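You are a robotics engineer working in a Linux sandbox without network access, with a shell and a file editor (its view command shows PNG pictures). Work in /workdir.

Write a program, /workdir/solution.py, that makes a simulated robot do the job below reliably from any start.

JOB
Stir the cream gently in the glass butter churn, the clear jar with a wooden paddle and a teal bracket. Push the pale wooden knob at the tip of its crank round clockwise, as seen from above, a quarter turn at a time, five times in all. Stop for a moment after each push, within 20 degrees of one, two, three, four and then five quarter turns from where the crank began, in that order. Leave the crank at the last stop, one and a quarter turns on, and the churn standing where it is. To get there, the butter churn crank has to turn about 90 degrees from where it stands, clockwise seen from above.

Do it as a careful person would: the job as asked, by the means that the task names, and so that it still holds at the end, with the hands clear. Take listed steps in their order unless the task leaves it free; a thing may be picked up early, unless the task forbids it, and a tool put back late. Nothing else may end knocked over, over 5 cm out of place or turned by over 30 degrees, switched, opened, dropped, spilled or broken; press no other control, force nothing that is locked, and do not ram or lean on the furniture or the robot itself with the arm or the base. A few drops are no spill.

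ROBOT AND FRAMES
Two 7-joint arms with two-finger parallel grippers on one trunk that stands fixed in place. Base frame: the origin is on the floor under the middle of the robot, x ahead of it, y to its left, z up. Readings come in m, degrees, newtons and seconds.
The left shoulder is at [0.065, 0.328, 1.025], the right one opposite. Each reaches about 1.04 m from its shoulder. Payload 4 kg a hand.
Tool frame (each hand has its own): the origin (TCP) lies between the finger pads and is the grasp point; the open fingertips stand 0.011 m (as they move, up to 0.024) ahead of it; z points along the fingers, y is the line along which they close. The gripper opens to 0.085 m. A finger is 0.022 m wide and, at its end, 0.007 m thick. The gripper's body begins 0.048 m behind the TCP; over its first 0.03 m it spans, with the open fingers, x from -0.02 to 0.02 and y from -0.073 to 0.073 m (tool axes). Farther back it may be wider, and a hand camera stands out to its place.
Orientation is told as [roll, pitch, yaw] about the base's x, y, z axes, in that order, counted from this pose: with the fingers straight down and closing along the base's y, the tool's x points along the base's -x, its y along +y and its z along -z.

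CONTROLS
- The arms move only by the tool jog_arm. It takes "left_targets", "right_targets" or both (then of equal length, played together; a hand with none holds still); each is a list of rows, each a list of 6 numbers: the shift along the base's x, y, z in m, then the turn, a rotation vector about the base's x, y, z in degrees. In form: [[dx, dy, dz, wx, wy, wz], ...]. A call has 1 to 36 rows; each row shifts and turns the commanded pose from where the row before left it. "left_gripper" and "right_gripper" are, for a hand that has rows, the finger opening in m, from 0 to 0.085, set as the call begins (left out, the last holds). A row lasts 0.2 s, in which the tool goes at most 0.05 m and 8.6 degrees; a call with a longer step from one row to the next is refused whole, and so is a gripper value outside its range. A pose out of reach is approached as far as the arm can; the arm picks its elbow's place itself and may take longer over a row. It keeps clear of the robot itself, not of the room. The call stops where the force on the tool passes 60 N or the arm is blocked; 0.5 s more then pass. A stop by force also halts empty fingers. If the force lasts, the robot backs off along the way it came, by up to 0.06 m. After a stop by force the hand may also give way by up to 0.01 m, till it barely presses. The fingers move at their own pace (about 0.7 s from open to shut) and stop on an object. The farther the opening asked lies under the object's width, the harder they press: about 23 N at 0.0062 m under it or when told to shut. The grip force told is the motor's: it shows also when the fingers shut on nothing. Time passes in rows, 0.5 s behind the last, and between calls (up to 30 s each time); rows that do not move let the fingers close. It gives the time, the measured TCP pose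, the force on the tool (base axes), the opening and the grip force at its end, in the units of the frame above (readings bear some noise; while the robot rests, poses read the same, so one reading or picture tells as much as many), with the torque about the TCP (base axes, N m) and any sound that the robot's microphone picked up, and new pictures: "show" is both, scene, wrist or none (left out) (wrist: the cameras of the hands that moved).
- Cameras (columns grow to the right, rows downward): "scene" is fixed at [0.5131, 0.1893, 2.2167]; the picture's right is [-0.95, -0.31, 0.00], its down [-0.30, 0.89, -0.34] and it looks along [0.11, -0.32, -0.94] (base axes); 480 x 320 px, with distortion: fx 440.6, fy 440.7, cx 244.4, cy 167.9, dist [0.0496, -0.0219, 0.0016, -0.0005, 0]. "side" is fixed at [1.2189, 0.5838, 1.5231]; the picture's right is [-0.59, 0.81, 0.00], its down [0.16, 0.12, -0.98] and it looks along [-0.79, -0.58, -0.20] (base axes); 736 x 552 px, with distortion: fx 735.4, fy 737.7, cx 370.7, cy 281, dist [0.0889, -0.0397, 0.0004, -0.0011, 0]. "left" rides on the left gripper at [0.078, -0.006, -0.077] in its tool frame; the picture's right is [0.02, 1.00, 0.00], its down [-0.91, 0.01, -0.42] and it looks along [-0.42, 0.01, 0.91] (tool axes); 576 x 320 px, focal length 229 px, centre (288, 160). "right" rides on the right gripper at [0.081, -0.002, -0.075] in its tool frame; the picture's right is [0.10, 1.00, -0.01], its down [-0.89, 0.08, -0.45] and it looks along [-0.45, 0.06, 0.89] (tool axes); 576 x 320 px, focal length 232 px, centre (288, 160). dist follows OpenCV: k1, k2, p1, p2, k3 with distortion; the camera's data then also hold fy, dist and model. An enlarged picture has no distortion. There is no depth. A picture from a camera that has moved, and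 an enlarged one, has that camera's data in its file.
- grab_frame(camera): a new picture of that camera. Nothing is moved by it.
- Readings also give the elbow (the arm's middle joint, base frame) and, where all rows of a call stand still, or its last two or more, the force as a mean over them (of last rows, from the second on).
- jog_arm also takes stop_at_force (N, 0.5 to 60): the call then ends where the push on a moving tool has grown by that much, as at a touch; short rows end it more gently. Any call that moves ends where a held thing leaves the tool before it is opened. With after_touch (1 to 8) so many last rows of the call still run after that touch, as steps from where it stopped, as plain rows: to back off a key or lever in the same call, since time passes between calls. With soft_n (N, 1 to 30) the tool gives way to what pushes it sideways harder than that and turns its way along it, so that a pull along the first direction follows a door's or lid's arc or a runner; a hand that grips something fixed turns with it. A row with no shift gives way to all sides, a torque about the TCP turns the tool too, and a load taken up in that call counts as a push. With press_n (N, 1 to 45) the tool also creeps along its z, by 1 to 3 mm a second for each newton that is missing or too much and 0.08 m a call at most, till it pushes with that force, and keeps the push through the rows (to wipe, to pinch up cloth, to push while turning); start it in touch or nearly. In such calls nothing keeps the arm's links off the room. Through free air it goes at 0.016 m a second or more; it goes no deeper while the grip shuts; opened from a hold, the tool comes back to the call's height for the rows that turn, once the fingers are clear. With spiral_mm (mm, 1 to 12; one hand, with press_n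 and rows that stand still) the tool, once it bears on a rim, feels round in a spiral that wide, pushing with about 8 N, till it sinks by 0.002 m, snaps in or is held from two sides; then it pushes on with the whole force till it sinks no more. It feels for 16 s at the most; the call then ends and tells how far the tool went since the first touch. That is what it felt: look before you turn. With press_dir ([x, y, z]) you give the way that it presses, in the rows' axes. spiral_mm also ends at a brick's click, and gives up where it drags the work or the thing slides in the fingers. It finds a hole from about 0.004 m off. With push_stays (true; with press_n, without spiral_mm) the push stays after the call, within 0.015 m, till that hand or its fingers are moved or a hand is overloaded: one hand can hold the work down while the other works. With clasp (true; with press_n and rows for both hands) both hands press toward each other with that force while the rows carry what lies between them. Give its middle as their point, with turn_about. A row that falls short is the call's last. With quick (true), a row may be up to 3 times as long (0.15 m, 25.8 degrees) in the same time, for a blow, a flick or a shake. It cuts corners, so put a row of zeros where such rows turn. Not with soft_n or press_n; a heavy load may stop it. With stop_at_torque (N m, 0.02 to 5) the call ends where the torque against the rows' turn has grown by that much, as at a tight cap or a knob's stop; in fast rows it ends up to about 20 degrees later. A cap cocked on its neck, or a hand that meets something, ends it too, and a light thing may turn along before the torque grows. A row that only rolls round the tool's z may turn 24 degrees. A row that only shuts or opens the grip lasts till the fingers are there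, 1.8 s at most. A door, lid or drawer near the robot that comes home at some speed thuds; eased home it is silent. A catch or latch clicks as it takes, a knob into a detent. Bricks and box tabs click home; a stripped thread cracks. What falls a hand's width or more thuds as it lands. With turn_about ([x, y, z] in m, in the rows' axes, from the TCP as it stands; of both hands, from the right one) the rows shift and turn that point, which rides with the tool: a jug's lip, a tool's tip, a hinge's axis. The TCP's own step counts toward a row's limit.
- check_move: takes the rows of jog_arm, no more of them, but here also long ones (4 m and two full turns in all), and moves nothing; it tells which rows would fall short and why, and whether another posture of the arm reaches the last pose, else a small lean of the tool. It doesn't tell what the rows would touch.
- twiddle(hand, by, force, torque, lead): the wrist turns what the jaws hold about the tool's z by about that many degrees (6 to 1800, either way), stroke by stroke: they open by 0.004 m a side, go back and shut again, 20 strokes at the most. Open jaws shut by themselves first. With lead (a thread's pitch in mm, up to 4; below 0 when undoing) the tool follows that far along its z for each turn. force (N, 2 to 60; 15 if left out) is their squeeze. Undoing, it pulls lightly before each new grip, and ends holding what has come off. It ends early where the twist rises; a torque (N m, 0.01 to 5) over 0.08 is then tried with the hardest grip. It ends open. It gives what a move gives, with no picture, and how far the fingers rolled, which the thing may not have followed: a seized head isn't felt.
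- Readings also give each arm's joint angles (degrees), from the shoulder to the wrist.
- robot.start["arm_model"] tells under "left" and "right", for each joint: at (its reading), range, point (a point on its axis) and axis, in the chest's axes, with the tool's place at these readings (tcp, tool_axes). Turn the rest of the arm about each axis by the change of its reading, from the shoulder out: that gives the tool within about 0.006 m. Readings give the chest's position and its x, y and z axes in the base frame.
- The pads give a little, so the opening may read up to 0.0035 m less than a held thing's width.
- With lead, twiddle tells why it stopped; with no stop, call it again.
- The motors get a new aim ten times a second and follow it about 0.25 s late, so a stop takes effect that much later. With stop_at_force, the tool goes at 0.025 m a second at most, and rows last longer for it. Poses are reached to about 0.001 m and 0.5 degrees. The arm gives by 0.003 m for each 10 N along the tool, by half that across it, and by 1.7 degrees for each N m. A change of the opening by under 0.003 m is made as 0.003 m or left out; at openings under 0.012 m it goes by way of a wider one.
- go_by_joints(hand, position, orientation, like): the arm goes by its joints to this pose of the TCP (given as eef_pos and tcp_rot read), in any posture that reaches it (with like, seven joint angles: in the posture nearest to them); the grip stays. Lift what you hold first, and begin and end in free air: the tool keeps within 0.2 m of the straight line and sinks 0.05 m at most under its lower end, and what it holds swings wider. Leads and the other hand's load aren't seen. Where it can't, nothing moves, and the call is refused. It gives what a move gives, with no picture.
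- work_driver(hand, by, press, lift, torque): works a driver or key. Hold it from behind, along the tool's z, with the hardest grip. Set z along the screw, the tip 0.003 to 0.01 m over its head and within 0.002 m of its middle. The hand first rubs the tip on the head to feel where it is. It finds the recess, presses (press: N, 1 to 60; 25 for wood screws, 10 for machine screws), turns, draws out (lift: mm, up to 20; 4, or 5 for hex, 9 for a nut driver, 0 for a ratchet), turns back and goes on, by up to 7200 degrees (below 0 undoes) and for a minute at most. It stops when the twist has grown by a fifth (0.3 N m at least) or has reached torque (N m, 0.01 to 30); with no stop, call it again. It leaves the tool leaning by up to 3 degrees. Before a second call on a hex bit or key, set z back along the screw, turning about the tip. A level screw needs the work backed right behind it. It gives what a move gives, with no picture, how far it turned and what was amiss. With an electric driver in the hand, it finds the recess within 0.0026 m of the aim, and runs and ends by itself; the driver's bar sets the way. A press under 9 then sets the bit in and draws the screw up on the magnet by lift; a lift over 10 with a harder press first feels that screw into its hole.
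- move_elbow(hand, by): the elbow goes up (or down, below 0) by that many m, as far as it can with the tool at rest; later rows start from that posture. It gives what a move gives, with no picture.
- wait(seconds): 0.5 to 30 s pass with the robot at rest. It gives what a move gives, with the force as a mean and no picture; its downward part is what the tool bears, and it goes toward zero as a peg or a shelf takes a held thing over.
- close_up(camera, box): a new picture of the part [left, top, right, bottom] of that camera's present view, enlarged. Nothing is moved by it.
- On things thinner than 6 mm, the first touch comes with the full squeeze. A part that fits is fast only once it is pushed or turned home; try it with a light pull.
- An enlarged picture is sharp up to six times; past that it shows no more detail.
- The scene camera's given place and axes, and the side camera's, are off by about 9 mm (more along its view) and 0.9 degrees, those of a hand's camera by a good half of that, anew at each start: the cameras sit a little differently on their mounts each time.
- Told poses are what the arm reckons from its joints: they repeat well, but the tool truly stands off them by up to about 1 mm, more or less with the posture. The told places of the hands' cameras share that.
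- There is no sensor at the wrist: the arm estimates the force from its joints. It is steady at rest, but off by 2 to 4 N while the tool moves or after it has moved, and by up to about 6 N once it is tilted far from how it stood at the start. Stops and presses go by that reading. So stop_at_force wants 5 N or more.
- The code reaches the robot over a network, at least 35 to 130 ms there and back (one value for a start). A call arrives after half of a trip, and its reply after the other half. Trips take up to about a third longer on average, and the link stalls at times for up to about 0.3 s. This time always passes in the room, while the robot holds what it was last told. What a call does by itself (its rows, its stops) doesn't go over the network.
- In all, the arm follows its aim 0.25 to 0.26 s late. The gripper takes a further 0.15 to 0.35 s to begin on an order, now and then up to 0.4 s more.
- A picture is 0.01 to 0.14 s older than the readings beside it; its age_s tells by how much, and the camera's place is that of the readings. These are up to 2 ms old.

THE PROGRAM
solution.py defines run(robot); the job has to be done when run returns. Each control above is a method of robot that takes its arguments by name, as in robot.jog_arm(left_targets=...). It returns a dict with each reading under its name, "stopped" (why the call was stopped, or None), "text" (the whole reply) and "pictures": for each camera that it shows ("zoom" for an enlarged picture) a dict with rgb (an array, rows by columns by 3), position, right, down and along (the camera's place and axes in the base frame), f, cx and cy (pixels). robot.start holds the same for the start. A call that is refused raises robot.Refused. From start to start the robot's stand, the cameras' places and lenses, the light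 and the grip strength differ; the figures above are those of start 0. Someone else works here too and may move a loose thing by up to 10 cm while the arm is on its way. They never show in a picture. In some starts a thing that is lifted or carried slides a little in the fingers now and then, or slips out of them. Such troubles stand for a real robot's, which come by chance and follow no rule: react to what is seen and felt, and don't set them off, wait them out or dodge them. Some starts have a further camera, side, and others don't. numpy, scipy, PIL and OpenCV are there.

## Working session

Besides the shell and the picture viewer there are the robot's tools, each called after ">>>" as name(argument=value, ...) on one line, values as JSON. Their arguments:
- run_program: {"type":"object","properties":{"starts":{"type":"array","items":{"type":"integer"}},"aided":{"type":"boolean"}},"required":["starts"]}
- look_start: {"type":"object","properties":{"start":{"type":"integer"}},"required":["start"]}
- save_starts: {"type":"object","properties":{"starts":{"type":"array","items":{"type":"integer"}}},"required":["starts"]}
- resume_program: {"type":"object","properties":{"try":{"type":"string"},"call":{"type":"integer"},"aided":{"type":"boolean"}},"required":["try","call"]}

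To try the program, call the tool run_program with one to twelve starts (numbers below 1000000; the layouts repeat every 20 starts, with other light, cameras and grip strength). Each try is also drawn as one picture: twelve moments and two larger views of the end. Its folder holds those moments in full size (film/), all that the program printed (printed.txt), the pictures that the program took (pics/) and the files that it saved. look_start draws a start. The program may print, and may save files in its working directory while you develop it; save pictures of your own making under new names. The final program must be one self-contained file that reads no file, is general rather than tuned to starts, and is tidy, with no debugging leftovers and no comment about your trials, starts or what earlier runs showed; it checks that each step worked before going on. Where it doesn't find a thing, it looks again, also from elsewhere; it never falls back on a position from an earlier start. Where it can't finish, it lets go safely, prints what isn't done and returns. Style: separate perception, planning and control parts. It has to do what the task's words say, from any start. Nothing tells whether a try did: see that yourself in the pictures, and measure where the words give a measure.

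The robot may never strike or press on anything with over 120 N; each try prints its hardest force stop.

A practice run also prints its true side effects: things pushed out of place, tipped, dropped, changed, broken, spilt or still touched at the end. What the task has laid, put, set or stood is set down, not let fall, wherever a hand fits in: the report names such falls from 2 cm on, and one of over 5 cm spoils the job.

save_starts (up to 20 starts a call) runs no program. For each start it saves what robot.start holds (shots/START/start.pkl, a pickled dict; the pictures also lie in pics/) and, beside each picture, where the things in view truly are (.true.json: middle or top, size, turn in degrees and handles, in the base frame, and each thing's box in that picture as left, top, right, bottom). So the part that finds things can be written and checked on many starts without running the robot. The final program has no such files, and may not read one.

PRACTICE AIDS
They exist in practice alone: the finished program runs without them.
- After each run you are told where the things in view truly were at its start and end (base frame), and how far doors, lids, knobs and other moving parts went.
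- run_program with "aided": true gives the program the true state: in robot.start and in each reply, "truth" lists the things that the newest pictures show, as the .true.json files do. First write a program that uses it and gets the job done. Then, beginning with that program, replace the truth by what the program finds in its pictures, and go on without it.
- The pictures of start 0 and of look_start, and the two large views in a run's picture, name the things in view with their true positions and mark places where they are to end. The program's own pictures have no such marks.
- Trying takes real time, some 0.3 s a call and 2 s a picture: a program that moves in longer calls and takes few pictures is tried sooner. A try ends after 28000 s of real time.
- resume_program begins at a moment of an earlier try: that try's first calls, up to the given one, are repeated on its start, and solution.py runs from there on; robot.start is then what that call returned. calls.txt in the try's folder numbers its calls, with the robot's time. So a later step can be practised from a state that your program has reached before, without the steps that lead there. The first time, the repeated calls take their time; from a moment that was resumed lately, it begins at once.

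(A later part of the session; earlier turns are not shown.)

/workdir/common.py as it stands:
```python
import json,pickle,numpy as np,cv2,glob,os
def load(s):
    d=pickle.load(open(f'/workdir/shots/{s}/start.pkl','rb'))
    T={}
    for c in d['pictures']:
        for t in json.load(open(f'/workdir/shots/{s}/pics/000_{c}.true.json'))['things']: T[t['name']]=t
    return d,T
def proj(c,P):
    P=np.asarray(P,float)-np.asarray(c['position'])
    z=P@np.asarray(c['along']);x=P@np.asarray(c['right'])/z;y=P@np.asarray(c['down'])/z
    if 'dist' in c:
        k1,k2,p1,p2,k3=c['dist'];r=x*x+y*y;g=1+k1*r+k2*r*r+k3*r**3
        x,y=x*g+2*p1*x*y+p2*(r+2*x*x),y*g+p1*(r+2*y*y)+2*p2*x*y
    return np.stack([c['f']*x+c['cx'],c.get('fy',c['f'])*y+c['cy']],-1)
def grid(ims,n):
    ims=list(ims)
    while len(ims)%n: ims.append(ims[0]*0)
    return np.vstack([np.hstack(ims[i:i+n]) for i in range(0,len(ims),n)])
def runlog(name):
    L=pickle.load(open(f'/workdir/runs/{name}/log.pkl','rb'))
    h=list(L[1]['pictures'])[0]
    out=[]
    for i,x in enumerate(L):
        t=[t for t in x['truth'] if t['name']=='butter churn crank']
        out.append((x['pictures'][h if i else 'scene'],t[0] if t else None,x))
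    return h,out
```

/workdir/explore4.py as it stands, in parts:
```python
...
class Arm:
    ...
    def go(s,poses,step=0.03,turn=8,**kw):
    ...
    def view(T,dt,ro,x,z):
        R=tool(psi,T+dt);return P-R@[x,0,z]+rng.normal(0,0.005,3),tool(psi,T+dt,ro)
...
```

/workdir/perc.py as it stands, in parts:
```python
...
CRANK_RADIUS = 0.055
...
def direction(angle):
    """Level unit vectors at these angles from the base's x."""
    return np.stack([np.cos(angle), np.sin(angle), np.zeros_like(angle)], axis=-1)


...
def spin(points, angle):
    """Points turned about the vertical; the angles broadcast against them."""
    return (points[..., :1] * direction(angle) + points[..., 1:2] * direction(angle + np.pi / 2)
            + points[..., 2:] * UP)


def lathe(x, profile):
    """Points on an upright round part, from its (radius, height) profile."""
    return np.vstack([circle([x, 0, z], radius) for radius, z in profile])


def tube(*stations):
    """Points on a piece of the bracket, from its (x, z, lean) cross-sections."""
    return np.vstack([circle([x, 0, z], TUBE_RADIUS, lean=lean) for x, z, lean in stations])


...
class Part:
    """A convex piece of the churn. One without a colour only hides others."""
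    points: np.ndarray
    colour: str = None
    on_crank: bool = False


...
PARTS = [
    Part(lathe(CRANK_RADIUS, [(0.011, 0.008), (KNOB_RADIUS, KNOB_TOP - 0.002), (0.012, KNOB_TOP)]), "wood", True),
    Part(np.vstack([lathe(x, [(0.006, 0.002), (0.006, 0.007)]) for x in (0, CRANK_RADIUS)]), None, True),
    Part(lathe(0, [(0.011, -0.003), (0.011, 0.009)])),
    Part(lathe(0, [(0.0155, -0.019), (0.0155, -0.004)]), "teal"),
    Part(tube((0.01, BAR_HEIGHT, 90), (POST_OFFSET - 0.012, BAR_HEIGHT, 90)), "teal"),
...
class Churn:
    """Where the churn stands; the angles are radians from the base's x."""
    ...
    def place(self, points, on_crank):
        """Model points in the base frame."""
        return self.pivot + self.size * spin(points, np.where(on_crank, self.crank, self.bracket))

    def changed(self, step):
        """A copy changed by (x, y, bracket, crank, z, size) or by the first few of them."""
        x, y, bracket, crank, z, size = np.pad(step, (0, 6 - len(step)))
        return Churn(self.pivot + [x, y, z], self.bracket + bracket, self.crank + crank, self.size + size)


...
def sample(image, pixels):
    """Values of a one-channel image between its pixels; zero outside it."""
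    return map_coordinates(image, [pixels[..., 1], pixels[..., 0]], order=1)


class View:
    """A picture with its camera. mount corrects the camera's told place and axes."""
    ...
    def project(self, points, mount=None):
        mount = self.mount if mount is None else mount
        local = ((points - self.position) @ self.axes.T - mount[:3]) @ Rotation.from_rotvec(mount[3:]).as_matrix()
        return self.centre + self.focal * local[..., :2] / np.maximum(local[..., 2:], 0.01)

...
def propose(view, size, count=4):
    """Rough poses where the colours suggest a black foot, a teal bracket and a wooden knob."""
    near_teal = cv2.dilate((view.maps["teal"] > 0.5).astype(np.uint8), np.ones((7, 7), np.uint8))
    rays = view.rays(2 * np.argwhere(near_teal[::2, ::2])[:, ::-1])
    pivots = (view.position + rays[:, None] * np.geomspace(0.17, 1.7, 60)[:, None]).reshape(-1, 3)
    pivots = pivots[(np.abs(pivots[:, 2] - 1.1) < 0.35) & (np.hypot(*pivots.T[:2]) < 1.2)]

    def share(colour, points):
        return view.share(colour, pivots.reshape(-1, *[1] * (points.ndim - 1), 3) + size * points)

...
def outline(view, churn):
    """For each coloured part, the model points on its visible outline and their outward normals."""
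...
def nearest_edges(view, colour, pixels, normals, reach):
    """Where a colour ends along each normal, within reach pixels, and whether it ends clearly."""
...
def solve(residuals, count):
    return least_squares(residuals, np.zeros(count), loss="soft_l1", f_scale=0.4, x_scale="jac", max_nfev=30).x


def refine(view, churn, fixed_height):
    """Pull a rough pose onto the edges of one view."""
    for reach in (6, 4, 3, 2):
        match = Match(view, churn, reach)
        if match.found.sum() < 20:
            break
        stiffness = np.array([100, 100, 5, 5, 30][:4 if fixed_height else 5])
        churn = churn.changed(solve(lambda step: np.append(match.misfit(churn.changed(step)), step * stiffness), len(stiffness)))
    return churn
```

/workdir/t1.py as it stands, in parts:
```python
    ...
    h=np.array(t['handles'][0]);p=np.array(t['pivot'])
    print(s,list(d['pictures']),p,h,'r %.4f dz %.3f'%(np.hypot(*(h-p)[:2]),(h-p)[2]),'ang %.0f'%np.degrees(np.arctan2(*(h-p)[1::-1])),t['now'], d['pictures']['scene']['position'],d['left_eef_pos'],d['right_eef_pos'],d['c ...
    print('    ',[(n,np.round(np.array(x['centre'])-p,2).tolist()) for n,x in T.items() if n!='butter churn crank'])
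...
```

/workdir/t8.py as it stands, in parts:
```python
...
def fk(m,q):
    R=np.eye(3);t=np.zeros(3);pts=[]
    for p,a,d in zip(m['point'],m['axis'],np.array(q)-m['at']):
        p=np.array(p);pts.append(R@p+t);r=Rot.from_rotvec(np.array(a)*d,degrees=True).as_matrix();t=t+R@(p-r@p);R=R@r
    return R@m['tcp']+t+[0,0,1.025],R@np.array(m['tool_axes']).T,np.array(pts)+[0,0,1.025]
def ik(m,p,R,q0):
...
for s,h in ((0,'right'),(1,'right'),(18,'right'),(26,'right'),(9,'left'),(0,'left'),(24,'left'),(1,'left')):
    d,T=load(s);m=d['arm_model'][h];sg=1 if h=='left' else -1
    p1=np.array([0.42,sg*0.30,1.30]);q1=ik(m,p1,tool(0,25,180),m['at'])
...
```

View /workdir/pics/a.png

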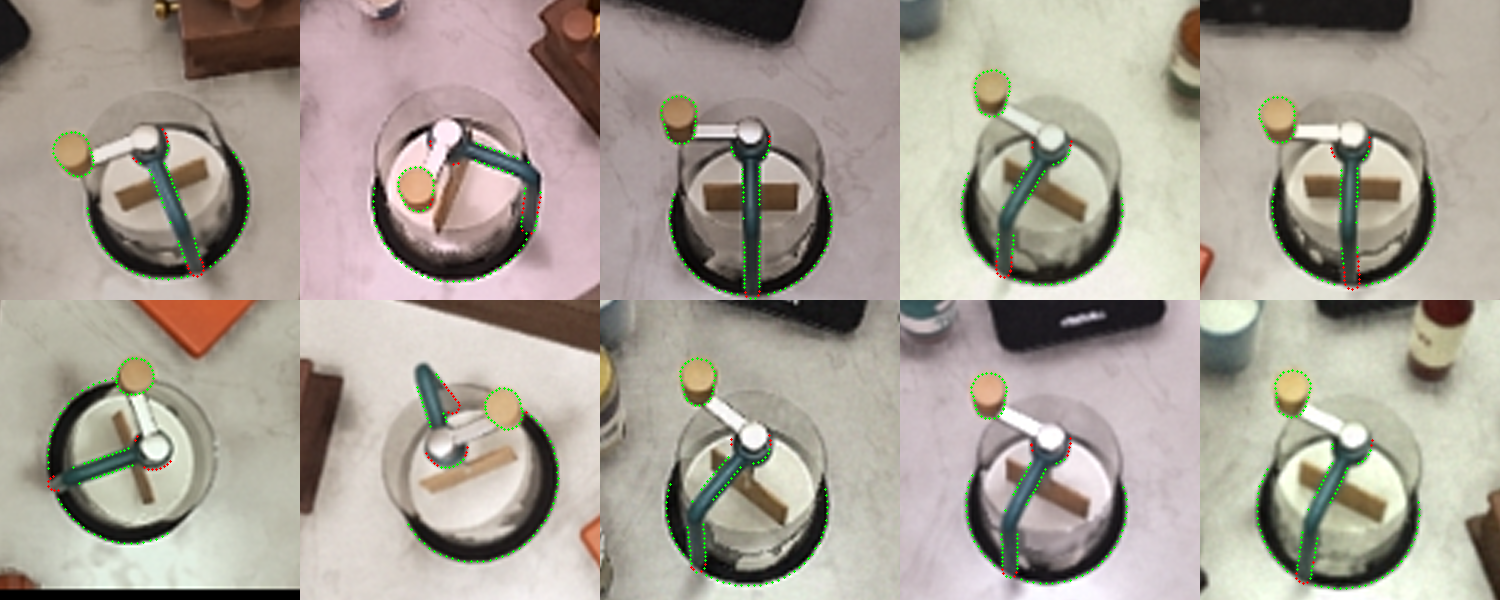

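```bash
cd /workdir; cat > e2.py <<'E'
from common import *
import perc
from perc import *
from scipy.sparse import lil_matrix
names='kr_top kr_bot kz_top kz_bot col_r col_z0 col_z1 bar_z tube_r post bend foot_r foot_z cap_z'.split()
p0=np.array([13.5,11,47,8,15.5,-19,-4,-11,6.5,72,12,75,-187,9])
def parts(p):
    krt,krb,kzt,kzb,cr,c0,c1,bz,tr,po,be,fr,fz,cz=p*1e-3
    perc.TUBE_RADIUS=tr;b=be*0.293
    return [Part(lathe(CRANK_RADIUS, [(krb, kzb), (krt, kzt - 0.002), (krt-0.0015, kzt)]), "wood", True),
    Part(np.vstack([lathe(x, [(0.006, 0.002), (0.006, 0.007)]) for x in (0, CRANK_RADIUS)]), None, True),
    Part(lathe(0, [(0.011, -0.003), (0.011, cz)])),
    Part(lathe(0, [(cr, c0), (cr, c1)]), "teal"),
    Part(tube((0.01, bz, 90), (po-be, bz, 90)), "teal"),
    Part(tube((po-be, bz, 90), (po-b, bz-b, 135),(po, bz-be, 0)), "teal"),
    Part(tube((po, bz-be, 0), (po, fz, 0)), "teal"),
    Part(lathe(0, [(0.062, fz), (0.062, -0.055)])),
    Part(lathe(0, [(fr, fz - 0.003), (fr, fz)]), "dark")]
runs=[]
for s in (9,13,1,17,18,12):
    h,L=runlog(f'007_start{s}');t=L[0][1];P=np.array(t['pivot'])
    idx=[1,2,3,4,5,7,9,11,13];ts=[L[i][1] for i in idx]
    size=np.mean([np.hypot(*(x['handles'][0]-P)[:2]) for x in ts[4:]])/0.055
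    a=np.angle(sum(np.exp(1j*(np.arctan2(*(x['handles'][0]-P)[1::-1])-np.radians(x['now']))) for x in ts[4:]))
    runs.append(dict(s=s,P=P,size=size,a=a,views=[View(L[i][0]) for i in idx],now=[np.radians(x['now']) for x in ts],x=np.zeros(12)))
def ch(r,x,k): return Churn(r['P'],r['a']+np.pi/2,r['a']+r['now'][k],r['size']).changed(x[:6])
p=p0.copy()
for it in range(3):
    perc.PARTS[:]=parts(p)
    for r in runs:
        r['E']=[]
        for k,v in enumerate(r['views']):
            v.mount=r['x'][6:];c=refine(v,refine(v,ch(r,r['x'],k),False),False)
            for part,pts,n in outline(v,c):
                e,f=nearest_edges(v,part.colour,v.project(c.place(pts,part.on_crank)),n,2)
                if f.any(): r['E'].append((k,[q is part for q in PARTS].index(True),e[f]))
    def res(r,x,PP):
        o=[]
        for k,i,e in r['E']:
            H=ConvexHull(r['views'][k].project(ch(r,x,k).place(PP[i].points,PP[i].on_crank),x[6:]))
            o.append((e@H.equations[:,:2].T+H.equations[:,2]).max(1))
        return np.concatenate(o)
    for gn in range(3):
        n=len(p);N=n+12*len(runs);A=np.zeros((N,N));b=np.zeros(N);PP=parts(p);PD=[parts(p+0.1*e) for e in np.eye(n)]
        for j,r in enumerate(runs):
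            f=res(r,r['x'],PP);J=np.zeros((len(f),N))
            for i in range(n): J[:,i]=(res(r,r['x'],PD[i])-f)/0.1
            for i in range(12): J[:,n+12*j+i]=(res(r,r['x']+1e-4*np.eye(12)[i],PP)-f)/1e-4
            w=1/np.sqrt(1+(f/0.4)**2);A+=J.T@(J*w[:,None]);b-=J.T@(w*f);r['rms']=np.median(abs(f))
            pr=np.array([2e4,2e4,1,1,2e4,2e3,100,100,100,100,100,100])**2.;sl=slice(n+12*j,n+12*j+12);A[sl,sl]+=np.diag(pr);b[sl]-=pr*r['x']
        A[:n,:n]+=np.eye(n)*0.1;b[:n]-=0.1*(p-p0)
        d=np.linalg.solve(A,b);p=p+d[:n]
        for j,r in enumerate(runs): r['x']=r['x']+d[n+12*j:n+12*j+12]
    print(dict(zip(names,p.round(1).tolist())))
np.set_printoptions(linewidth=200,suppress=True)
for r in runs: print(r['s'],round(r['size'],3),round(r['rms'],2),(r['x']*1e3).round(1))
E
time python e2.py
```

```text
{'kr_top': 13.8, 'kr_bot': 11.7, 'kz_top': 47.6, 'kz_bot': 11.0, 'col_r': 15.6, 'col_z0': -19.0, 'col_z1': -3.0, 'bar_z': -15.0, 'tube_r': 6.6, 'post': 70.1, 'bend': 12.4, 'foot_r': 74.1, 'foot_z': -184.4, 'cap_z': 9.0}
{'kr_top': 13.8, 'kr_bot': 11.7, 'kz_top': 47.6, 'kz_bot': 11.0, 'col_r': 15.5, 'col_z0': -23.0, 'col_z1': -2.5, 'bar_z': -15.0, 'tube_r': 6.6, 'post': 70.0, 'bend': 12.5, 'foot_r': 74.1, 'foot_z': -184.2, 'cap_z': 9.0}
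{'kr_top': 13.8, 'kr_bot': 11.7, 'kz_top': 47.6, 'kz_bot': 10.9, 'col_r': 15.5, 'col_z0': -23.4, 'col_z1': -2.0, 'bar_z': -15.1, 'tube_r': 6.6, 'post': 70.0, 'bend': 12.7, 'foot_r': 74.1, 'foot_z': -184.3, 'cap_z': 9.0}
9 1.068 0.19 [-0.   0.  -1.6 -2.3 -0.  -0.1 -0.6 -3.2 -4.6  7.5 -3.7 -5.9]
13 1.079 0.23 [ 0.   0.  -0.6  7.9  0.  -0.1 -1.7 -2.8 -3.4 -1.2  2.2  2.3]
1 0.948 0.17 [-0.  -0.  -4.3 -0.5 -0.  -0.2  1.3 -3.3 -6.4 -1.3 -5.6  4. ]
17 1.08 0.21 [ 0.  -0.   1.1 -0.1 -0.  -0.1 -1.7 -1.1  6.4  2.9 -6.4  6.9]
18 0.975 0.2 [  0.    0.    0.4  -1.1   0.    0.1  -0.5  -4.1   3.2  -0.4   5.8 -17.1]
12 1.039 0.22 [ -0.    0.   -2.8  -1.3  -0.   -0.1   4.1  -3.3  -9.5  -4.3 -11.1   4.2]
real	0m18.472s
user	0m23.542s
sys	0m0.486s
```

```bash
cd /workdir; cat > main.py <<'E'
"""Stir the butter churn: push its knob clockwise by five quarter turns, stopping after each.

Perception fits the churn's outline to the pictures, planning works out where the closed
fingertips must travel to push the knob, and control moves the arm and checks each stop.
Lengths are in m and angles in radians, unless a name or a note says degrees.
"""
from dataclasses import dataclass, replace

import cv2
import numpy as np
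from scipy.ndimage import map_coordinates
from scipy.optimize import least_squares
from scipy.spatial import ConvexHull
from scipy.spatial.transform import Rotation

PUSHES = 5
QUARTER = np.pi / 2
STOP_TOLERANCE = np.radians(13)
UP = np.array([0.0, 0.0, 1.0])


class Failure(Exception):
    """A step that could not be done."""


# ---------------------------------------------------------------- geometry

def wrap(angle):
    """The same angle within half a turn of zero."""
    return (angle + np.pi) % (2 * np.pi) - np.pi


def direction(angle):
    """Level unit vectors at these angles from the base's x."""
    return np.stack([np.cos(angle), np.sin(angle), np.zeros_like(angle)], axis=-1)


def bearing(vector):
    """A vector's angle from the base's x, seen from above."""
    return np.arctan2(vector[1], vector[0])


def spin(points, angle):
    """Points turned about the vertical; the angles broadcast against them."""
    return (points[..., :1] * direction(angle) + points[..., 1:2] * direction(angle + QUARTER)
            + points[..., 2:] * UP)


def circle(centre, radius, count=32, lean_degrees=0):
    """Points on a level circle, or on one that leans about y."""
    points = radius * direction(np.linspace(0, 2 * np.pi, count, endpoint=False))
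    return centre + Rotation.from_euler("y", lean_degrees, degrees=True).apply(points)


# ---------------------------------------------------------------- perception: the churn's shape

# Proportions at size 1, counted from the crank's bearing. Place and size are measured.
CRANK_RADIUS = 0.055
KNOB_RADIUS = 0.0138
KNOB_RIM = 0.0455
BAR_HEIGHT = -0.015
POST_OFFSET = 0.070
TUBE_RADIUS = 0.0066
FOOT_RADIUS = 0.074
FOOT_HEIGHT = -0.1843


def lathe(x, *profile):
    """Points on an upright round part, from its (radius, height) profile."""
    return np.vstack([circle([x, 0, z], radius) for radius, z in profile])


def tube(*sections):
    """Points on a piece of the bracket, from its (x, z, lean in degrees) cross-sections."""
    return np.vstack([circle([x, 0, z], TUBE_RADIUS, 32, lean) for x, z, lean in sections])


@dataclass
class Part:
    """A convex piece of the churn. One without a colour only hides others."""
    points: np.ndarray
    colour: str = ""
    on_crank: bool = False


def churn_parts():
    """The churn's parts, in the order in which they hide one another from above."""
    bar_end = (POST_OFFSET - 0.0127, BAR_HEIGHT, 90)
    mid_bend = (POST_OFFSET - 0.0037, BAR_HEIGHT - 0.0037, 135)
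    post_top = (POST_OFFSET, BAR_HEIGHT - 0.0127, 0)
    knob = lathe(CRANK_RADIUS, (0.0117, 0.011), (KNOB_RADIUS, KNOB_RIM), (0.0123, KNOB_RIM + 0.002))
    crank = np.vstack([lathe(x, (0.006, 0.003), (0.006, 0.009)) for x in (0, CRANK_RADIUS)])
    cap = lathe(0, (0.011, -0.002), (0.011, 0.011))
    collar = lathe(0, (0.0155, -0.0235), (0.0155, -0.002))
    bar = tube((0.01, BAR_HEIGHT, 90), bar_end)
    bend = tube(bar_end, mid_bend, post_top)
    post = tube(post_top, (POST_OFFSET, FOOT_HEIGHT, 0))
    jar = lathe(0, (0.062, FOOT_HEIGHT), (0.062, -0.055))
    foot = lathe(0, (FOOT_RADIUS, FOOT_HEIGHT - 0.003), (FOOT_RADIUS, FOOT_HEIGHT))
    return [Part(knob, "wood", True), Part(crank, "", True), Part(cap),
            *(Part(points, "teal") for points in (collar, bar, bend, post)),
            Part(jar), Part(foot, "black")]


PARTS = churn_parts()


@dataclass
class Churn:
    """Where the crank's bearing is, and which way the bracket and the crank point from it."""
    pivot: np.ndarray
    bracket: float
    crank: float
    size: float

    @property
    def knob(self):
        """The middle of the knob's upper rim."""
        return self.place(np.array([CRANK_RADIUS, 0, KNOB_RIM]), True)

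    def place(self, points, on_crank):
        """Model points in the base frame."""
        return self.pivot + self.size * spin(points, np.where(on_crank, self.crank, self.bracket))

    def changed(self, step):
        """A copy changed by (x, y, bracket, crank, z, size), or by the first few of them."""
        x, y, bracket, crank, z, size = np.pad(step, (0, 6 - len(step)))
        return Churn(self.pivot + [x, y, z], self.bracket + bracket, self.crank + crank,
                     self.size + size)

    def turned_since(self, earlier):
        """How far the crank has gone clockwise against the bracket."""
        return wrap((earlier.crank - earlier.bracket) - (self.crank - self.bracket))

    def agrees_with(self, other):
        """Whether both have the bearing and the knob in the same places."""
        return max(np.linalg.norm(self.pivot - other.pivot),
                   np.linalg.norm(self.knob - other.knob)) < 0.004


# ---------------------------------------------------------------- perception: pictures

def ramp(value, zero, one):
    return np.clip((value - zero) / (one - zero), 0, 1)


def colour_maps(rgb):
    """Each pixel's likeness to the colours that matter, taking the bright worktop as white."""
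    rgb = cv2.GaussianBlur(rgb.astype(np.float32), (0, 0), 0.6)
    grey = rgb.mean(axis=2)
    rgb /= np.maximum(np.median(rgb[grey >= np.percentile(grey, 70)], axis=0), 1)
    red, green, blue = np.log(rgb + 0.05).transpose(2, 0, 1)
    value = rgb.max(axis=2)
    warmth = red - blue
    redness = (red - green) / np.maximum(warmth, 0.05)
    return {
        "wood": (ramp(warmth, 0.12, 0.3) * ramp(warmth, 1.3, 1.0) * ramp(value, 0.25, 0.45)
                 * ramp(redness, 0.05, 0.18) * ramp(redness, 0.72, 0.58)),
        "teal": ramp(np.minimum(green, blue) - red, 0.06, 0.25) * ramp(value, 0.1, 0.2),
        "black": ramp(value, 0.55, 0.3) * ramp(np.abs(warmth), 0.45, 0.25),
        "orange": ramp(red - green, 0.4, 0.6) * ramp(value, 0.55, 0.75),
    }


def sample(image, pixels):
    """Values of a one-channel image between its pixels; zero outside it."""
    return map_coordinates(image, [pixels[..., 1], pixels[..., 0]], order=1)


class View:
    """A picture with its camera. A mount is a shift and a turn that correct the camera's pose."""

    def __init__(self, picture, mount=None):
        self.position = np.array(picture["position"], float)
        self.axes = np.array([picture[name] for name in ("right", "down", "along")], float)
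        self.position, self.axes = self.pose(mount)
        self.focal = np.array([picture["f"], picture.get("fy", picture["f"])])
        self.centre = np.array([picture["cx"], picture["cy"]]) - 0.5
        rgb = np.ascontiguousarray(picture["rgb"], np.uint8)
        self.extent = np.array(rgb.shape[1::-1])
        if picture.get("dist") is not None:
            matrix = np.diag([*self.focal, 1.0])
            matrix[:2, 2] = self.centre
            rgb = cv2.undistort(rgb, matrix, np.array(picture["dist"], float))
        self.maps = colour_maps(rgb)
        self.lab = cv2.split(cv2.cvtColor(rgb.astype(np.float32) / 255, cv2.COLOR_RGB2Lab))

    def pose(self, mount):
        if mount is None:
            return self.position, self.axes
        return (self.position + mount[:3] @ self.axes,
                Rotation.from_rotvec(mount[3:]).as_matrix() @ self.axes)

    def project(self, points, mount=None):
        position, axes = self.pose(mount)
        local = (points - position) @ axes.T
        return self.centre + self.focal * local[..., :2] / np.maximum(local[..., 2:], 0.01)

    def at_heights(self, pixels, heights):
        """The points at these heights that the pixels can show, at a useful distance."""
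        rays = (pixels - self.centre) / self.focal @ self.axes[:2] + self.axes[2]
        depths = (np.reshape(heights, (-1, 1)) - self.position[2]) / np.minimum(rays[:, 2], -1e-6)
        return (self.position + depths[..., None] * rays)[(depths > 0.1) & (depths < 2.0)]

    def shows(self, pixels):
        return np.all((pixels >= 3) & (pixels < self.extent - 3), axis=-1)


def propose(view, heights, size, count=4):
    """Rough poses where the colours suggest a black foot, a teal bracket and a wooden knob."""
    near_teal = cv2.dilate((view.maps["teal"] > 0.4).astype(np.uint8), np.ones((9, 9), np.uint8))
    pivots = view.at_heights(2 * np.argwhere(near_teal[::2, ::2])[:, ::-1], heights)
    pivots = pivots[::len(pivots) // 150000 + 1]
    if not len(pivots):
        return []

    def share(colour, points):
        places = pivots.reshape(-1, *[1] * (points.ndim - 1), 3) + size * points
        return sample(view.maps[colour], view.project(places)).mean(axis=-1)

    foot = (share("black", circle(FOOT_HEIGHT * UP, FOOT_RADIUS - 0.005, 20))
            - share("black", circle(FOOT_HEIGHT * UP, FOOT_RADIUS + 0.008, 20))
            - share("black", circle((FOOT_HEIGHT + 0.025) * UP, FOOT_RADIUS / 2, 6)))
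    best = np.argsort(-foot)[:800]
    pivots, foot = pivots[best], foot[best]

    angles = np.linspace(0, 2 * np.pi, 60, endpoint=False)

    def contrast(colour, inside, outside):
        return (share(colour, spin(inside, angles[:, None]))
                - share(colour, spin(outside, angles[:, None])))

    bar = np.linspace([0.015, 0, BAR_HEIGHT], [POST_OFFSET - 0.006, 0, BAR_HEIGHT], 8)
    bracket = contrast("teal", bar, np.vstack([bar[2:] + [0, y, 0] for y in (-0.016, 0.016)]))
    top = [CRANK_RADIUS, 0, KNOB_RIM]
    knob = contrast("wood", circle(top, 0.6 * KNOB_RADIUS, 8), circle(top, 1.6 * KNOB_RADIUS, 12))

    score = foot + bracket.max(axis=1) + knob.max(axis=1)
    pixels = view.project(pivots)
    guesses = []
    while len(guesses) < count and score.max() > 0.8:
        i = score.argmax()
        guesses.append(Churn(pivots[i], angles[bracket[i].argmax()], angles[knob[i].argmax()], size))
        score[np.linalg.norm(pixels - pixels[i], axis=1) < 5] = 0
    return guesses


def outline(view, churn):
    """For each coloured part: the model points on its visible outline, and the normals there."""
    hulls = [ConvexHull(view.project(churn.place(part.points, part.on_crank))) for part in PARTS]
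    for i, (part, hull) in enumerate(zip(PARTS, hulls)):
        if not part.colour:
            continue
        loop = np.append(hull.vertices, hull.vertices[0])
        sides = np.diff(hull.points[loop], axis=0)
        lengths = np.linalg.norm(sides, axis=1)
        corners = np.append(0, np.cumsum(lengths))
        stops = np.linspace(0, corners[-1], int(min(corners[-1] / 1.5, 80)), endpoint=False)
        points = np.column_stack([np.interp(stops, corners, axis) for axis in part.points[loop].T])
        side = np.searchsorted(corners, stops, "right") - 1
        normals = sides[side, ::-1] * [1, -1] / lengths[side, None]
        pixels = view.project(churn.place(points, part.on_crank))
        seen = view.shows(pixels)
        for j, other in enumerate(hulls):
            if j < i or (j > i and PARTS[j].colour == part.colour):
                seen &= (pixels @ other.equations[:, :2].T + other.equations[:, 2]).max(axis=1) > 1.5
        yield part, points[seen], normals[seen]


def nearest_edges(view, colour, pixels, normals, reach):
    """Where a colour ends along each normal within reach pixels, and whether it does."""
    steps = np.arange(-reach, reach + 0.1, 0.25)
    outward = normals[:, None]
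    lines = pixels[:, None] + steps[:, None] * outward

    def drop(image, half):
        return sample(image, lines - half * outward) - sample(image, lines + half * outward)

    slope = np.sqrt(sum(drop(channel, 0.75) ** 2 for channel in view.lab))
    contrast = drop(view.maps[colour], 2.0)
    peak = np.zeros(slope.shape, bool)
    peak[:, 1:-1] = (slope[:, 1:-1] >= slope[:, :-2]) & (slope[:, 1:-1] >= slope[:, 2:])
    clear = peak & (slope > 4) & (contrast > 0.2)
    score = clear * contrast * np.sqrt(slope) * np.exp(-0.5 * (steps / reach) ** 2)
    return lines[np.arange(len(lines)), score.argmax(axis=1)], clear.any(axis=1)


class Match:
    """The outline of a churn in one view, paired with the edges found near it."""

    def __init__(self, view, churn, reach=2):
        self.view, self.churn = view, churn
        pieces = []
        for part, points, normals in outline(view, churn):
            pixels = view.project(churn.place(points, part.on_crank))
            edges, found = nearest_edges(view, part.colour, pixels, normals, reach)
            pieces.append((points, normals, edges, found,
                           np.full(len(points), part.on_crank), np.full(len(points), part.colour)))
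        (self.points, self.normals, self.edges, self.found,
         self.on_crank, self.colour) = map(np.concatenate, zip(*pieces))

    def misfit(self, churn, mount=None):
        """Pixels from that churn's outline to each edge; zero where none was found."""
        pixels = self.view.project(churn.place(self.points, self.on_crank), mount)
        return ((pixels - self.edges) * self.normals).sum(axis=1) * self.found

    def support(self):
        """The shares of the knob's, the bracket's and the foot's outlines that lie on edges."""
        on_edge = self.found & (np.abs(self.misfit(self.churn)) < 1.1)
        groups = [on_edge[self.colour == colour] for colour in ("wood", "teal", "black")]
        return np.array([group.sum() / max(len(group), 8) for group in groups])


def solve(misfit, stiffness):
    """The step of least robust misfit, each of its entries held back by a stiffness."""
    return least_squares(lambda step: np.append(misfit(step), step * stiffness),
                         np.zeros(len(stiffness)), loss="soft_l1", f_scale=0.5, x_scale="jac",
                         max_nfev=40).x


def refine(view, churn, height_known):
    """Pull a rough pose onto the edges of one view."""
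    stiffness = [100, 100, 5, 5] if height_known else [100, 100, 5, 5, 30]
    for reach in (6, 4, 3, 2):
        match = Match(view, churn, reach)
        if match.found.sum() < 20:
            break
        churn = churn.changed(solve(lambda step: match.misfit(churn.changed(step)), stiffness))
    return Match(view, churn)


def find_churn(view, expected=None, height_known=False):
    """The best match for the churn anywhere in a view, or None if there is no good one."""
    heights = expected.pivot[2] if height_known else np.arange(0.75, 1.45, 0.015)
    guesses = propose(view, heights, expected.size if expected else 1.0)
    if expected:
        guesses.append(expected)
    matches = [refine(view, guess, height_known) for guess in guesses]
    good = [match for match in matches
            if match.support().min() > 0.15 and match.support().sum() > 1.6]
    return max(good, key=lambda match: match.support().sum(), default=None)


def knob_still_there(view, churn):
    """Whether a close view shows the knob where it was last measured."""
    match = refine(view, churn, height_known=True)
    return match.support()[0] > 0.4 and match.churn.agrees_with(churn)


def triangulate(matches):
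    """Fit the churn and the hand camera's mount to several views; None if they disagree."""
    rough = matches[0].churn

    def misfits(step):
        return [match.misfit(rough.changed(step[:6]), step[6:])[match.found] for match in matches]

    step = solve(lambda step: np.concatenate(misfits(step)), [0.1] * 6 + [150] * 3 + [80] * 3)
    churn, mount = rough.changed(step[:6]), step[6:]
    worst = max(np.median(np.abs(misfit)) for misfit in misfits(step))
    if worst > 0.7 or np.linalg.norm(mount[:3]) > 0.03 or not 0.75 < churn.size < 1.3:
        return None
    return churn, mount


def find_press(view, churn):
    """Where the orange citrus press stands, whose tall lever the hand must avoid; or None."""
    _, _, stats, centres = cv2.connectedComponentsWithStats((view.maps["orange"] > 0.5).astype(np.uint8))
    worktop = churn.pivot[2] + churn.size * FOOT_HEIGHT
    patches = [(area * (np.linalg.norm(place - view.position) / view.focal[0]) ** 2, place)
               for area, centre in zip(stats[1:, cv2.CC_STAT_AREA], centres[1:])
               for place in view.at_heights(centre[None], worktop)
               if np.linalg.norm((place - churn.pivot)[:2]) < 0.45]
    area, place = max(patches, key=lambda patch: patch[0], default=(0, None))
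    return place if area > 0.006 else None


# ---------------------------------------------------------------- planning

# Corners of the closed fingertips in the tool frame: the pads and their backs.
FINGERTIPS = np.array([[sx * x, sy * y, z] for sx in (-1, 1) for sy in (-1, 1) for x, y, z in
                       [(0.011, 0.005, 0.024), (0.011, 0.005, -0.013),
                        (0.006, 0.0125, 0.017), (0.006, 0.0135, -0.013)]])
TRAVEL_HEIGHT = 1.34
KNOB_GAP = 0.012
HOVER = 0.04

# Viewpoints: added tilt and roll in degrees, then the x and z in the tool frame of what is viewed.
NEAR_VIEW = (0, 0, -0.025, 0.185)
FAR_VIEW = (0, 0, -0.015, 0.28)
SIDE_VIEWS = [(0, 45, -0.045, 0.18), (15, 0, -0.09, 0.145), (0, -45, -0.045, 0.18), (-10, 0, 0, 0.195)]
SURVEY_VIEWS = [NEAR_VIEW, *SIDE_VIEWS, FAR_VIEW, NEAR_VIEW]
KNOB_VIEW = (0, 0, -0.02, 0.08)


def tool_axes(heading, tilt_degrees, roll_degrees=0):
    """Tool axes with the fingers tilted from straight down toward heading, the camera on top."""
    angles = [heading, -np.radians(tilt_degrees), np.radians(roll_degrees)]
    return Rotation.from_euler("ZYZ", angles).as_matrix() @ np.diag([1.0, -1.0, -1.0])


def view_pose(target, heading, tilt_degrees, viewpoint):
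    """The (position, axes) of the tool at a viewpoint."""
    added_tilt, roll, x, z = viewpoint
    tilt_degrees += added_tilt
    position = target - tool_axes(heading, tilt_degrees) @ [x, 0, z]
    return position, tool_axes(heading, tilt_degrees, roll)


class Reach:
    """Where an arm can bring its wrist."""

    def __init__(self, start, hand):
        model = start["arm_model"][hand]
        shoulder, elbow, wrist = np.array(model["point"])[[1, 3, 5]]
        self.shoulder = start["chest position"] + shoulder @ np.array(start["chest axes"])
        self.span = 0.98 * (np.linalg.norm(elbow - shoulder) + np.linalg.norm(wrist - elbow))
        self.hand_length = np.linalg.norm(model["tcp"] - wrist)

    def steepest(self, poses_at, least_tilt):
        """The smallest tilt in degrees at which all of poses_at(tilt) are within reach."""
        for tilt in range(least_tilt, 70, 2):
            wrists = [position - self.hand_length * axes[:, 2] for position, axes in poses_at(tilt)]
            if np.linalg.norm(wrists - self.shoulder, axis=1).max() < self.span:
                return tilt
        raise Failure("the churn is out of reach")


def choose_approach(arms, churn, press):
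    """The arm and the hand's heading: from a near shoulder, and not past the citrus press."""
    options = []
    for arm in arms:
        offset = churn.pivot - arm.reach.shoulder
        swerve = 0.0
        if press is not None:
            aside = wrap(bearing(press - churn.pivot) - bearing(offset))
            swerve = np.sign(aside) * np.clip(abs(aside) - np.radians(85), 0, np.radians(25))
        options.append((np.linalg.norm(offset) + 0.3 * abs(swerve), arm, bearing(offset) + swerve))
    return min(options, key=lambda option: option[0])[1:]


def plan_first_look(reach, churn, heading):
    """A pose well above and short of a churn whose height is only roughly known."""
    position = churn.pivot - 0.2 * direction(heading)
    position[2] = max(TRAVEL_HEIGHT, position[2] + 0.17)
    tilt = reach.steepest(lambda tilt: [(position, tool_axes(heading, tilt))], 48)
    return position, tool_axes(heading, tilt)


def plan_views(reach, churn, heading, viewpoints):
    """Tool poses for viewpoints round the churn."""
    def poses(tilt, viewpoints):
        return [view_pose(churn.pivot, heading, tilt, viewpoint) for viewpoint in viewpoints]

    return poses(reach.steepest(lambda tilt: poses(tilt, SURVEY_VIEWS), 34) + 2, viewpoints)


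class Pusher:
    """Where the tool must be for its closed fingertips to bear on the knob along its circle."""

    def __init__(self, churn, heading, tilt_degrees):
        self.churn = churn
        self.perch, self.axes = view_pose(churn.knob, heading, tilt_degrees, KNOB_VIEW)
        corners = FINGERTIPS @ self.axes.T
        dip = min(0.022, 0.03 * np.cos(np.radians(tilt_degrees)))
        rim = corners[:, 2].min() + dip
        self.height = churn.knob[2] - rim
        self.footprint = self.shadow_below(corners, rim)

    @staticmethod
    def shadow_below(corners, level):
        """Evenly spaced points round the plan view of a convex body's part below a level."""
        below, above = corners[corners[:, 2] < level], corners[corners[:, 2] >= level]
        cuts = [a + (b - a) * (level - a[2]) / (b[2] - a[2]) for a in below for b in above]
        points = np.vstack([below, *cuts]) * [1, 1, 0]
        order = ConvexHull(points[:, :2]).vertices
        loop = points[np.append(order, order[0])]
        along = np.append(0, np.cumsum(np.linalg.norm(np.diff(loop, axis=0), axis=1)))
        stops = np.linspace(0, along[-1], 200, endpoint=False)
        return np.column_stack([np.interp(stops, along, axis) for axis in loop.T])

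    def behind_knob(self, crank, sense, gap=0.0):
        """The tool's position with the crank at this angle; sense is 1 to push clockwise, or -1."""
        outward = direction(crank)
        forward = direction(crank - sense * QUARTER)
        ahead, across = self.footprint @ forward, self.footprint @ outward
        # The middle of the leading face or corner goes behind the middle of the knob.
        middle = np.average(across, weights=np.exp((ahead - ahead.max()) / 0.004))
        depth_squared = (self.churn.size * KNOB_RADIUS) ** 2 - (across - middle) ** 2
        facing = depth_squared > 0
        touch = np.max(ahead[facing] + np.sqrt(depth_squared[facing]))
        centre = np.append(self.churn.pivot[:2], self.height)
        return centre + (self.churn.size * CRANK_RADIUS - middle) * outward - (touch + gap) * forward

    def arc(self, turn, gap=0.0):
        """Tool positions that take the knob clockwise by turn, one per row of a single call."""
        count = int(np.clip(abs(turn) / np.radians(3.5), 2, 28))
        cranks = self.churn.crank - np.linspace(0, turn, count + 1)
        return np.array([self.behind_knob(crank, np.sign(turn), gap) for crank in cranks])


def plan_pusher(reach, churn, heading):
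    """The most upright hand that can follow the knob all the way round."""
    def poses(tilt):
        pusher = Pusher(churn, heading, tilt)
        positions = [pusher.perch, *(pusher.arc(2 * np.pi, KNOB_GAP) + HOVER * UP)]
        return [(position, pusher.axes) for position in positions]

    return Pusher(churn, heading, reach.steepest(poses, 30))


# ---------------------------------------------------------------- control

FINGERS_DOWN = np.diag([-1.0, 1.0, -1.0])
ELBOW_UP_JOINTS = [0, 10, 0, 70, 0, 60, 0]
OPEN, SHUT = 0.085, 0.0
ROWS_PER_CALL = 36
GUARD_FORCE = 9


class Arm:
    """One arm, with its latest readings."""

    def __init__(self, robot, hand):
        self.robot, self.hand = robot, hand
        self.reading = robot.start
        self.reach = Reach(robot.start, hand)
        self.raised = False

    @property
    def position(self):
        return np.array(self.reading[f"{self.hand}_eef_pos"])

    @property
    def axes(self):
        turn = Rotation.from_euler("xyz", self.reading[f"{self.hand}_tcp_rot"], degrees=True)
        return turn.as_matrix() @ FINGERS_DOWN

    def is_at(self, position, axes):
        return (np.linalg.norm(position - self.position) < 0.004
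                and Rotation.from_matrix(axes @ self.axes.T).magnitude() < np.radians(3))

    def jog(self, rows, **options):
        self.reading = self.robot.jog_arm(**{f"{self.hand}_targets": rows}, **options)
        return not self.reading["stopped"]

    def follow(self, poses, step=0.03, **options):
        """Move through (position, axes) poses by at most step a row; True on arrival."""
        rows = []
        for (position, axes), (goal, goal_axes) in zip([(self.position, self.axes), *poses], poses):
            shift = goal - position
            turn = Rotation.from_matrix(goal_axes @ axes.T).as_rotvec(degrees=True)
            count = int(max(np.linalg.norm(shift) / step, np.linalg.norm(turn) / 8)) + 1
            rows += [(np.append(shift, turn) / count).tolist()] * count
        rows.append([0.0] * 6)
        for first in range(0, len(rows), ROWS_PER_CALL):
            if not self.jog(rows[first:first + ROWS_PER_CALL], **options):
                return False
        return self.is_at(*poses[-1])

    def move(self, position, axes):
        """Move through free air; only a move that met nothing is tried a second time."""
        for _ in range(2):
            if self.follow([(position, axes)]):
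                return
            if self.reading["stopped"]:
                break
        raise Failure(f"the {self.hand} hand could not get to {np.round(position, 3)}")

    def creep(self, positions, axes, step=0.005):
        """Move slowly and stop at any firm touch; True on arrival."""
        return self.follow([(position, axes) for position in positions], step,
                           stop_at_force=GUARD_FORCE)

    def set_fingers(self, opening):
        for _ in range(3):
            if abs(self.reading[f"{self.hand}_grip_width"] - opening) < 0.003:
                return
            self.jog([[0.0] * 6], **{f"{self.hand}_gripper": opening})
        raise Failure(f"the {self.hand} fingers do not move")

    def picture(self):
        return self.robot.grab_frame(camera=self.hand)["pictures"][self.hand]

    def raise_hand(self):
        """Lift the hand above the things on the worktop, its camera on top and the elbow up."""
        if self.raised:
            return
        side = np.sign(self.reach.shoulder[1])
        lifted = np.array([0.42, 0.29 * side, TRAVEL_HEIGHT - 0.02])
        self.follow([(self.position + 0.09 * UP, tool_axes(0, 15, 180))])
        self.move(lifted, tool_axes(0, 30, 180))
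        ready, heading = np.array([0.46, 0.25 * side, TRAVEL_HEIGHT]), -0.2 * side
        axes = tool_axes(heading, 45)
        orientation = Rotation.from_matrix(axes @ FINGERS_DOWN).as_euler("xyz", degrees=True)
        try:
            self.reading = self.robot.go_by_joints(
                hand=self.hand, position=ready.tolist(), orientation=orientation.tolist(),
                like=ELBOW_UP_JOINTS)
        except self.robot.Refused:
            # Roll the hand over the way that takes its last joint toward mid range.
            roll = -90 * np.sign(self.reading[f"{self.hand}_joint angles"][6])
            model = self.robot.start["arm_model"][self.hand]
            roll *= np.sign(np.dot(model["axis"][6], model["tool_axes"][2]))
            self.move(ready, tool_axes(heading, 45, roll))
        self.move(ready, axes)
        self.raised = True


def camera_sweep(robot, camera):
    """A new picture from a camera, then its four corners enlarged."""
    picture = robot.grab_frame(camera=camera)["pictures"][camera]
    yield picture
    height, width = picture["rgb"].shape[:2]
    for left, top in ((0, 0), (0.36, 0), (0, 0.36), (0.36, 0.36)):
        box = np.array([left, top, left + 0.64, top + 0.64]) * [width, height, width, height]
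        yield robot.close_up(camera=camera, box=box.astype(int).tolist())["pictures"]["zoom"]


def overview_pictures(robot, arms):
    """Pictures of the worktop, from the fixed cameras first and then from the raised hands."""
    for camera in ("scene", "side"):
        if camera in robot.start["pictures"]:
            yield from camera_sweep(robot, camera)
    for arm in arms:
        arm.raise_hand()
        yield from camera_sweep(robot, arm.hand)
    yield from camera_sweep(robot, "scene")


class Stirring:
    """The job, and what is known of the churn as it goes on."""

    def __init__(self, robot):
        self.robot = robot
        self.arms = [Arm(robot, hand) for hand in ("right", "left")]
        self.arm = self.heading = self.churn = self.mount = None
        self.turned = 0.0
        self.stops = 0

    def locate(self):
        """Find the churn from afar, bring a hand to it and measure it."""
        approaches = 0
        for picture in overview_pictures(self.robot, self.arms):
            match = find_churn(View(picture))
            if not match:
                continue
            press = find_press(match.view, match.churn)
            self.arm, self.heading = choose_approach(self.arms, match.churn, press)
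            self.arms[:] = [self.arm]
            self.arm.raise_hand()
            first_look = plan_first_look(self.arm.reach, match.churn, self.heading)
            self.arm.move(*first_look)
            match = find_churn(View(self.arm.picture()))
            if match and self.survey(match.churn, self.heading + (0, 0.2, -0.2, 0)[approaches]):
                return
            self.arm.move(*first_look)
            approaches += 1
            if approaches == 4:
                break
        raise Failure("the churn could not be found and measured")

    def survey(self, rough, heading):
        """Measure the churn and the camera's mount; False if it was lost or moved meanwhile."""
        matches = []
        for pose in plan_views(self.arm.reach, rough, heading, SURVEY_VIEWS):
            self.arm.move(*pose)
            matches.append(find_churn(View(self.arm.picture()), rough))
        first, last = matches[0], matches[-1]
        if matches.count(None) > 1 or not (first and last and first.churn.agrees_with(last.churn)):
            return False
        measured = triangulate([match for match in matches if match])
        if measured:
            self.churn, self.mount = measured
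        return bool(measured)

    def look(self, expected_turn=0.0):
        """See where the churn and its crank now are, from other viewpoints if need be."""
        expected = replace(self.churn, crank=self.churn.crank - expected_turn)
        viewpoints = [NEAR_VIEW, FAR_VIEW, *SIDE_VIEWS]
        for pose in plan_views(self.arm.reach, self.churn, self.heading, viewpoints):
            self.arm.move(*pose)
            self.arm.set_fingers(OPEN)
            match = find_churn(View(self.arm.picture(), self.mount), expected, height_known=True)
            if match:
                self.turned += match.churn.turned_since(self.churn)
                self.churn = match.churn
                return
        raise Failure("the churn is no longer to be seen")

    def push(self, pusher, turn):
        """Lower the closed fingers behind the knob, push it round in one go and lift them off."""
        arm, axes = self.arm, pusher.axes
        touching, clear = pusher.arc(turn), pusher.arc(turn, KNOB_GAP)
        arm.set_fingers(SHUT)
        arm.move(clear[0] + HOVER * UP, axes)
        if arm.creep(clear[:1], axes):
            arm.creep(touching, axes, step=0.02)
            reached = np.linalg.norm(touching - arm.position, axis=1).argmin()
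            arm.creep([clear[reached]], axes)
        arm.move(np.append(arm.position[:2], pusher.height + HOVER), axes)

    def turn_to(self, goal):
        """Bring the crank to a stop at goal, counted clockwise from where it began."""
        confirmed = False
        for _ in range(6):
            pusher = plan_pusher(self.arm.reach, self.churn, self.heading)
            self.arm.move(pusher.perch, pusher.axes)
            if confirmed or knob_still_there(View(self.arm.picture(), self.mount), self.churn):
                turn = goal - self.turned
                self.push(pusher, turn)
                self.look(turn)
                if abs(goal - self.turned) < STOP_TOLERANCE:
                    return
                confirmed = False
            else:
                self.look()
                confirmed = self.churn.agrees_with(pusher.churn)
        raise Failure("the crank does not come to its stop")

    def stir(self):
        """Make the pushes; the crank rests after each while the hand checks it."""
        for stop in range(1, PUSHES + 1):
            self.turn_to(stop * QUARTER)
            self.stops = stop
            print(f"Stop {stop} of {PUSHES}: {np.degrees(self.turned):.0f} degrees clockwise.")

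    def withdraw(self):
        """Take the hand up and back from the churn, as far as it will go."""
        if self.churn:
            above = self.arm.position + HOVER * UP
            away = above - 0.05 * direction(self.heading)
            self.arm.follow([(above, self.arm.axes), (away, self.arm.axes)], step=0.015)


def run(robot):
    job = Stirring(robot)
    try:
        job.locate()
        job.stir()
    except (Failure, robot.Refused) as reason:
        print(f"Not done: only {job.stops} of {PUSHES} quarter turns were made, as {reason}.")
    try:
        job.withdraw()
    except robot.Refused as reason:
        print(f"The hand could not be withdrawn: {reason}")
E
cat > e3.py <<'E'
from common import *
from main import *
import main,time,sys
np.set_printoptions(linewidth=200,suppress=True)
class A: pass
o=[]
for s in range(40):
    d,T=load(s);t=T['butter churn crank'];p=np.array(t['pivot'])
    v=View(d['pictures']['scene']);m=find_churn(v);pr=find_press(v,m.churn)
    arms=[]
    for h in ('right','left'): a=A();a.hand=h;a.reach=Reach(d,h);arms.append(a)
    a,hd=choose_approach(arms,m.churn,pr)
    o.append('%d %s e%d pr%s %s %d/%d'%(s,m.support().round(1),np.linalg.norm((m.churn.pivot-p)[:2])*1e3,None if pr is None else int(np.degrees(bearing(pr-m.churn.pivot))),a.hand[0],np.degrees(hd),np.degrees(bearing(m.churn.pivot-a.reach.shoulder))))
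for i in range(0,40,4): print(' | '.join(o[i:i+4]))
for s in (9,13,1,17,18,12):
    h,L=runlog(f'007_start{s}');t=L[0][1];P=np.array(t['pivot']);t0=time.time()
    ms=[find_churn(View(L[i][0])) for i in range(1,6)]
    ch,mount=triangulate(ms)
    print(s,'%.1f'%(time.time()-t0),((ch.pivot-P)*1e3).round(1),round(ch.size,3),(mount*1e3).round(1),*[m.support().round(1) for m in ms])
    o=[]
    for i in (7,9,11,13):
        m=find_churn(View(L[i][0],mount),ch,True);o+=[m.support().round(1),((m.churn.pivot-P)*1e3).round(1)[:2],np.degrees(wrap(m.churn.turned_since(ch)+np.radians(L[i][1]['now']))).round(1),'|']
    print('    ',*o)
E
python e3.py
```

```text
0 [1.  0.7 1. ] e27 prNone r 23/23 | 1 [0.9 0.9 1. ] e40 pr90 r 22/22 | 2 [1.  0.9 1. ] e17 pr96 r 27/27 | 3 [1.  0.7 1. ] e25 pr82 r 20/20
4 [1.  0.7 1. ] e33 pr90 r 26/26 | 5 [1.  0.6 1. ] e17 pr88 r 25/25 | 6 [1.  0.5 1. ] e17 prNone r 18/18 | 7 [1.  0.9 1. ] e23 pr95 r 25/25
8 [1.  0.8 1. ] e26 pr99 r 26/26 | 9 [1.  0.9 1. ] e31 pr116 l 23/-1 | 10 [1.  0.4 1. ] e15 pr86 r 26/26 | 11 [1.  0.6 1. ] e6 prNone r 25/25
12 [0.7 0.5 1. ] e10 pr97 r 24/24 | 13 [1.  0.9 1. ] e30 pr99 r 28/28 | 14 [1.  0.5 1. ] e7 pr86 r 25/25 | 15 [1.  0.9 1. ] e12 pr86 r 27/27
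16 [1.  0.4 1. ] e12 pr92 r 29/29 | 17 [1.  0.5 1. ] e24 pr91 r 27/27 | 18 [1.  0.9 1. ] e29 pr93 r 28/28 | 19 [1.  0.6 1. ] e20 pr96 r 26/26
20 [0.9 0.5 1. ] e25 prNone r 22/22 | 21 [1.  0.7 1. ] e19 pr77 r 29/29 | 22 [1.  0.7 1. ] e20 pr95 r 27/27 | 23 [1.  0.4 1. ] e27 prNone r 23/23
24 [1.  0.9 1. ] e34 pr88 r 25/25 | 25 [0.9 0.9 1. ] e21 pr93 r 25/25 | 26 [1.  0.7 1. ] e27 pr83 r 18/18 | 27 [1.  0.6 1. ] e19 pr96 r 25/25
28 [1.  0.9 1. ] e19 pr98 r 24/24 | 29 [0.9 0.6 1. ] e5 pr128 l 26/1 | 30 [1.  0.5 1. ] e17 pr84 r 26/26 | 31 [1.  0.5 1. ] e2 prNone r 25/25
32 [1. 1. 1.] e18 pr90 r 25/25 | 33 [1.  0.5 1. ] e15 pr96 r 28/28 | 34 [1.  0.8 1. ] e6 pr101 r 26/26 | 35 [1.  0.8 1. ] e28 pr89 r 28/28
36 [1.  0.8 1. ] e19 pr85 r 31/31 | 37 [1.  0.8 1. ] e31 pr90 r 27/27 | 38 [1.  0.4 1. ] e18 prNone r 26/26 | 39 [1.  0.8 1. ] e29 pr82 r 26/26
9 1.9 [-0.5  0.2  0.3] 1.063 [-0.6 -3.  -4.  -8.   4.2  4.7] [1.  0.9 1. ] [1.  0.8 1. ] [0.9 0.8 1. ] [1.  0.8 1. ] [1.  0.6 1. ]
     [0.9 0.7 1. ] [-0.7  0.3] 0.1 | [0.7 0.8 1. ] [-0.2  0.3] 0.0 | [0.9 0.4 1. ] [-0.6  0.4] -1.8 | [1.  0.7 1. ] [-0.5 -0.1] -0.2 |
13 2.1 [ 1.   1.1 -0.4] 1.079 [-2.1 -4.1 -2.2  2.  -1.6 -2.5] [1.  0.9 1. ] [0.9 0.9 0.8] [0.8 0.9 1. ] [0.9 0.9 0.8] [0.9 0.9 1. ]
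     [1.  0.9 1. ] [1.1 1.7] -0.4 | [1.  0.9 1. ] [0.7 1.4] -0.6 | [1.  0.8 1. ] [1.2 1.1] -0.4 | [0.9 0.9 1. ] [0.8 1.5] 0.2 |
1 1.8 [-1.1 -1.1  2. ] 0.938 [ 1.7 -1.5 -5.9 -1.4  5.3 -4.1] [1.  0.7 1. ] [1.  0.7 1. ] [1.  0.8 1. ] [1.  0.6 1. ] [1.  0.6 1. ]Traceback (most recent call last):
  File "/workdir/e3.py", line 22, in <module>
    m=find_churn(View(L[i][0],mount),ch,True);o+=[m.support().round(1),((m.churn.pivot-P)*1e3).round(1)[:2],np.degrees(wrap(m.churn.turned_since(ch)+np.radians(L[i][1]['now']))).round(1),'|']
                                                  ^^^^^^^^^
AttributeError: 'NoneType' object has no attribute 'support'
```

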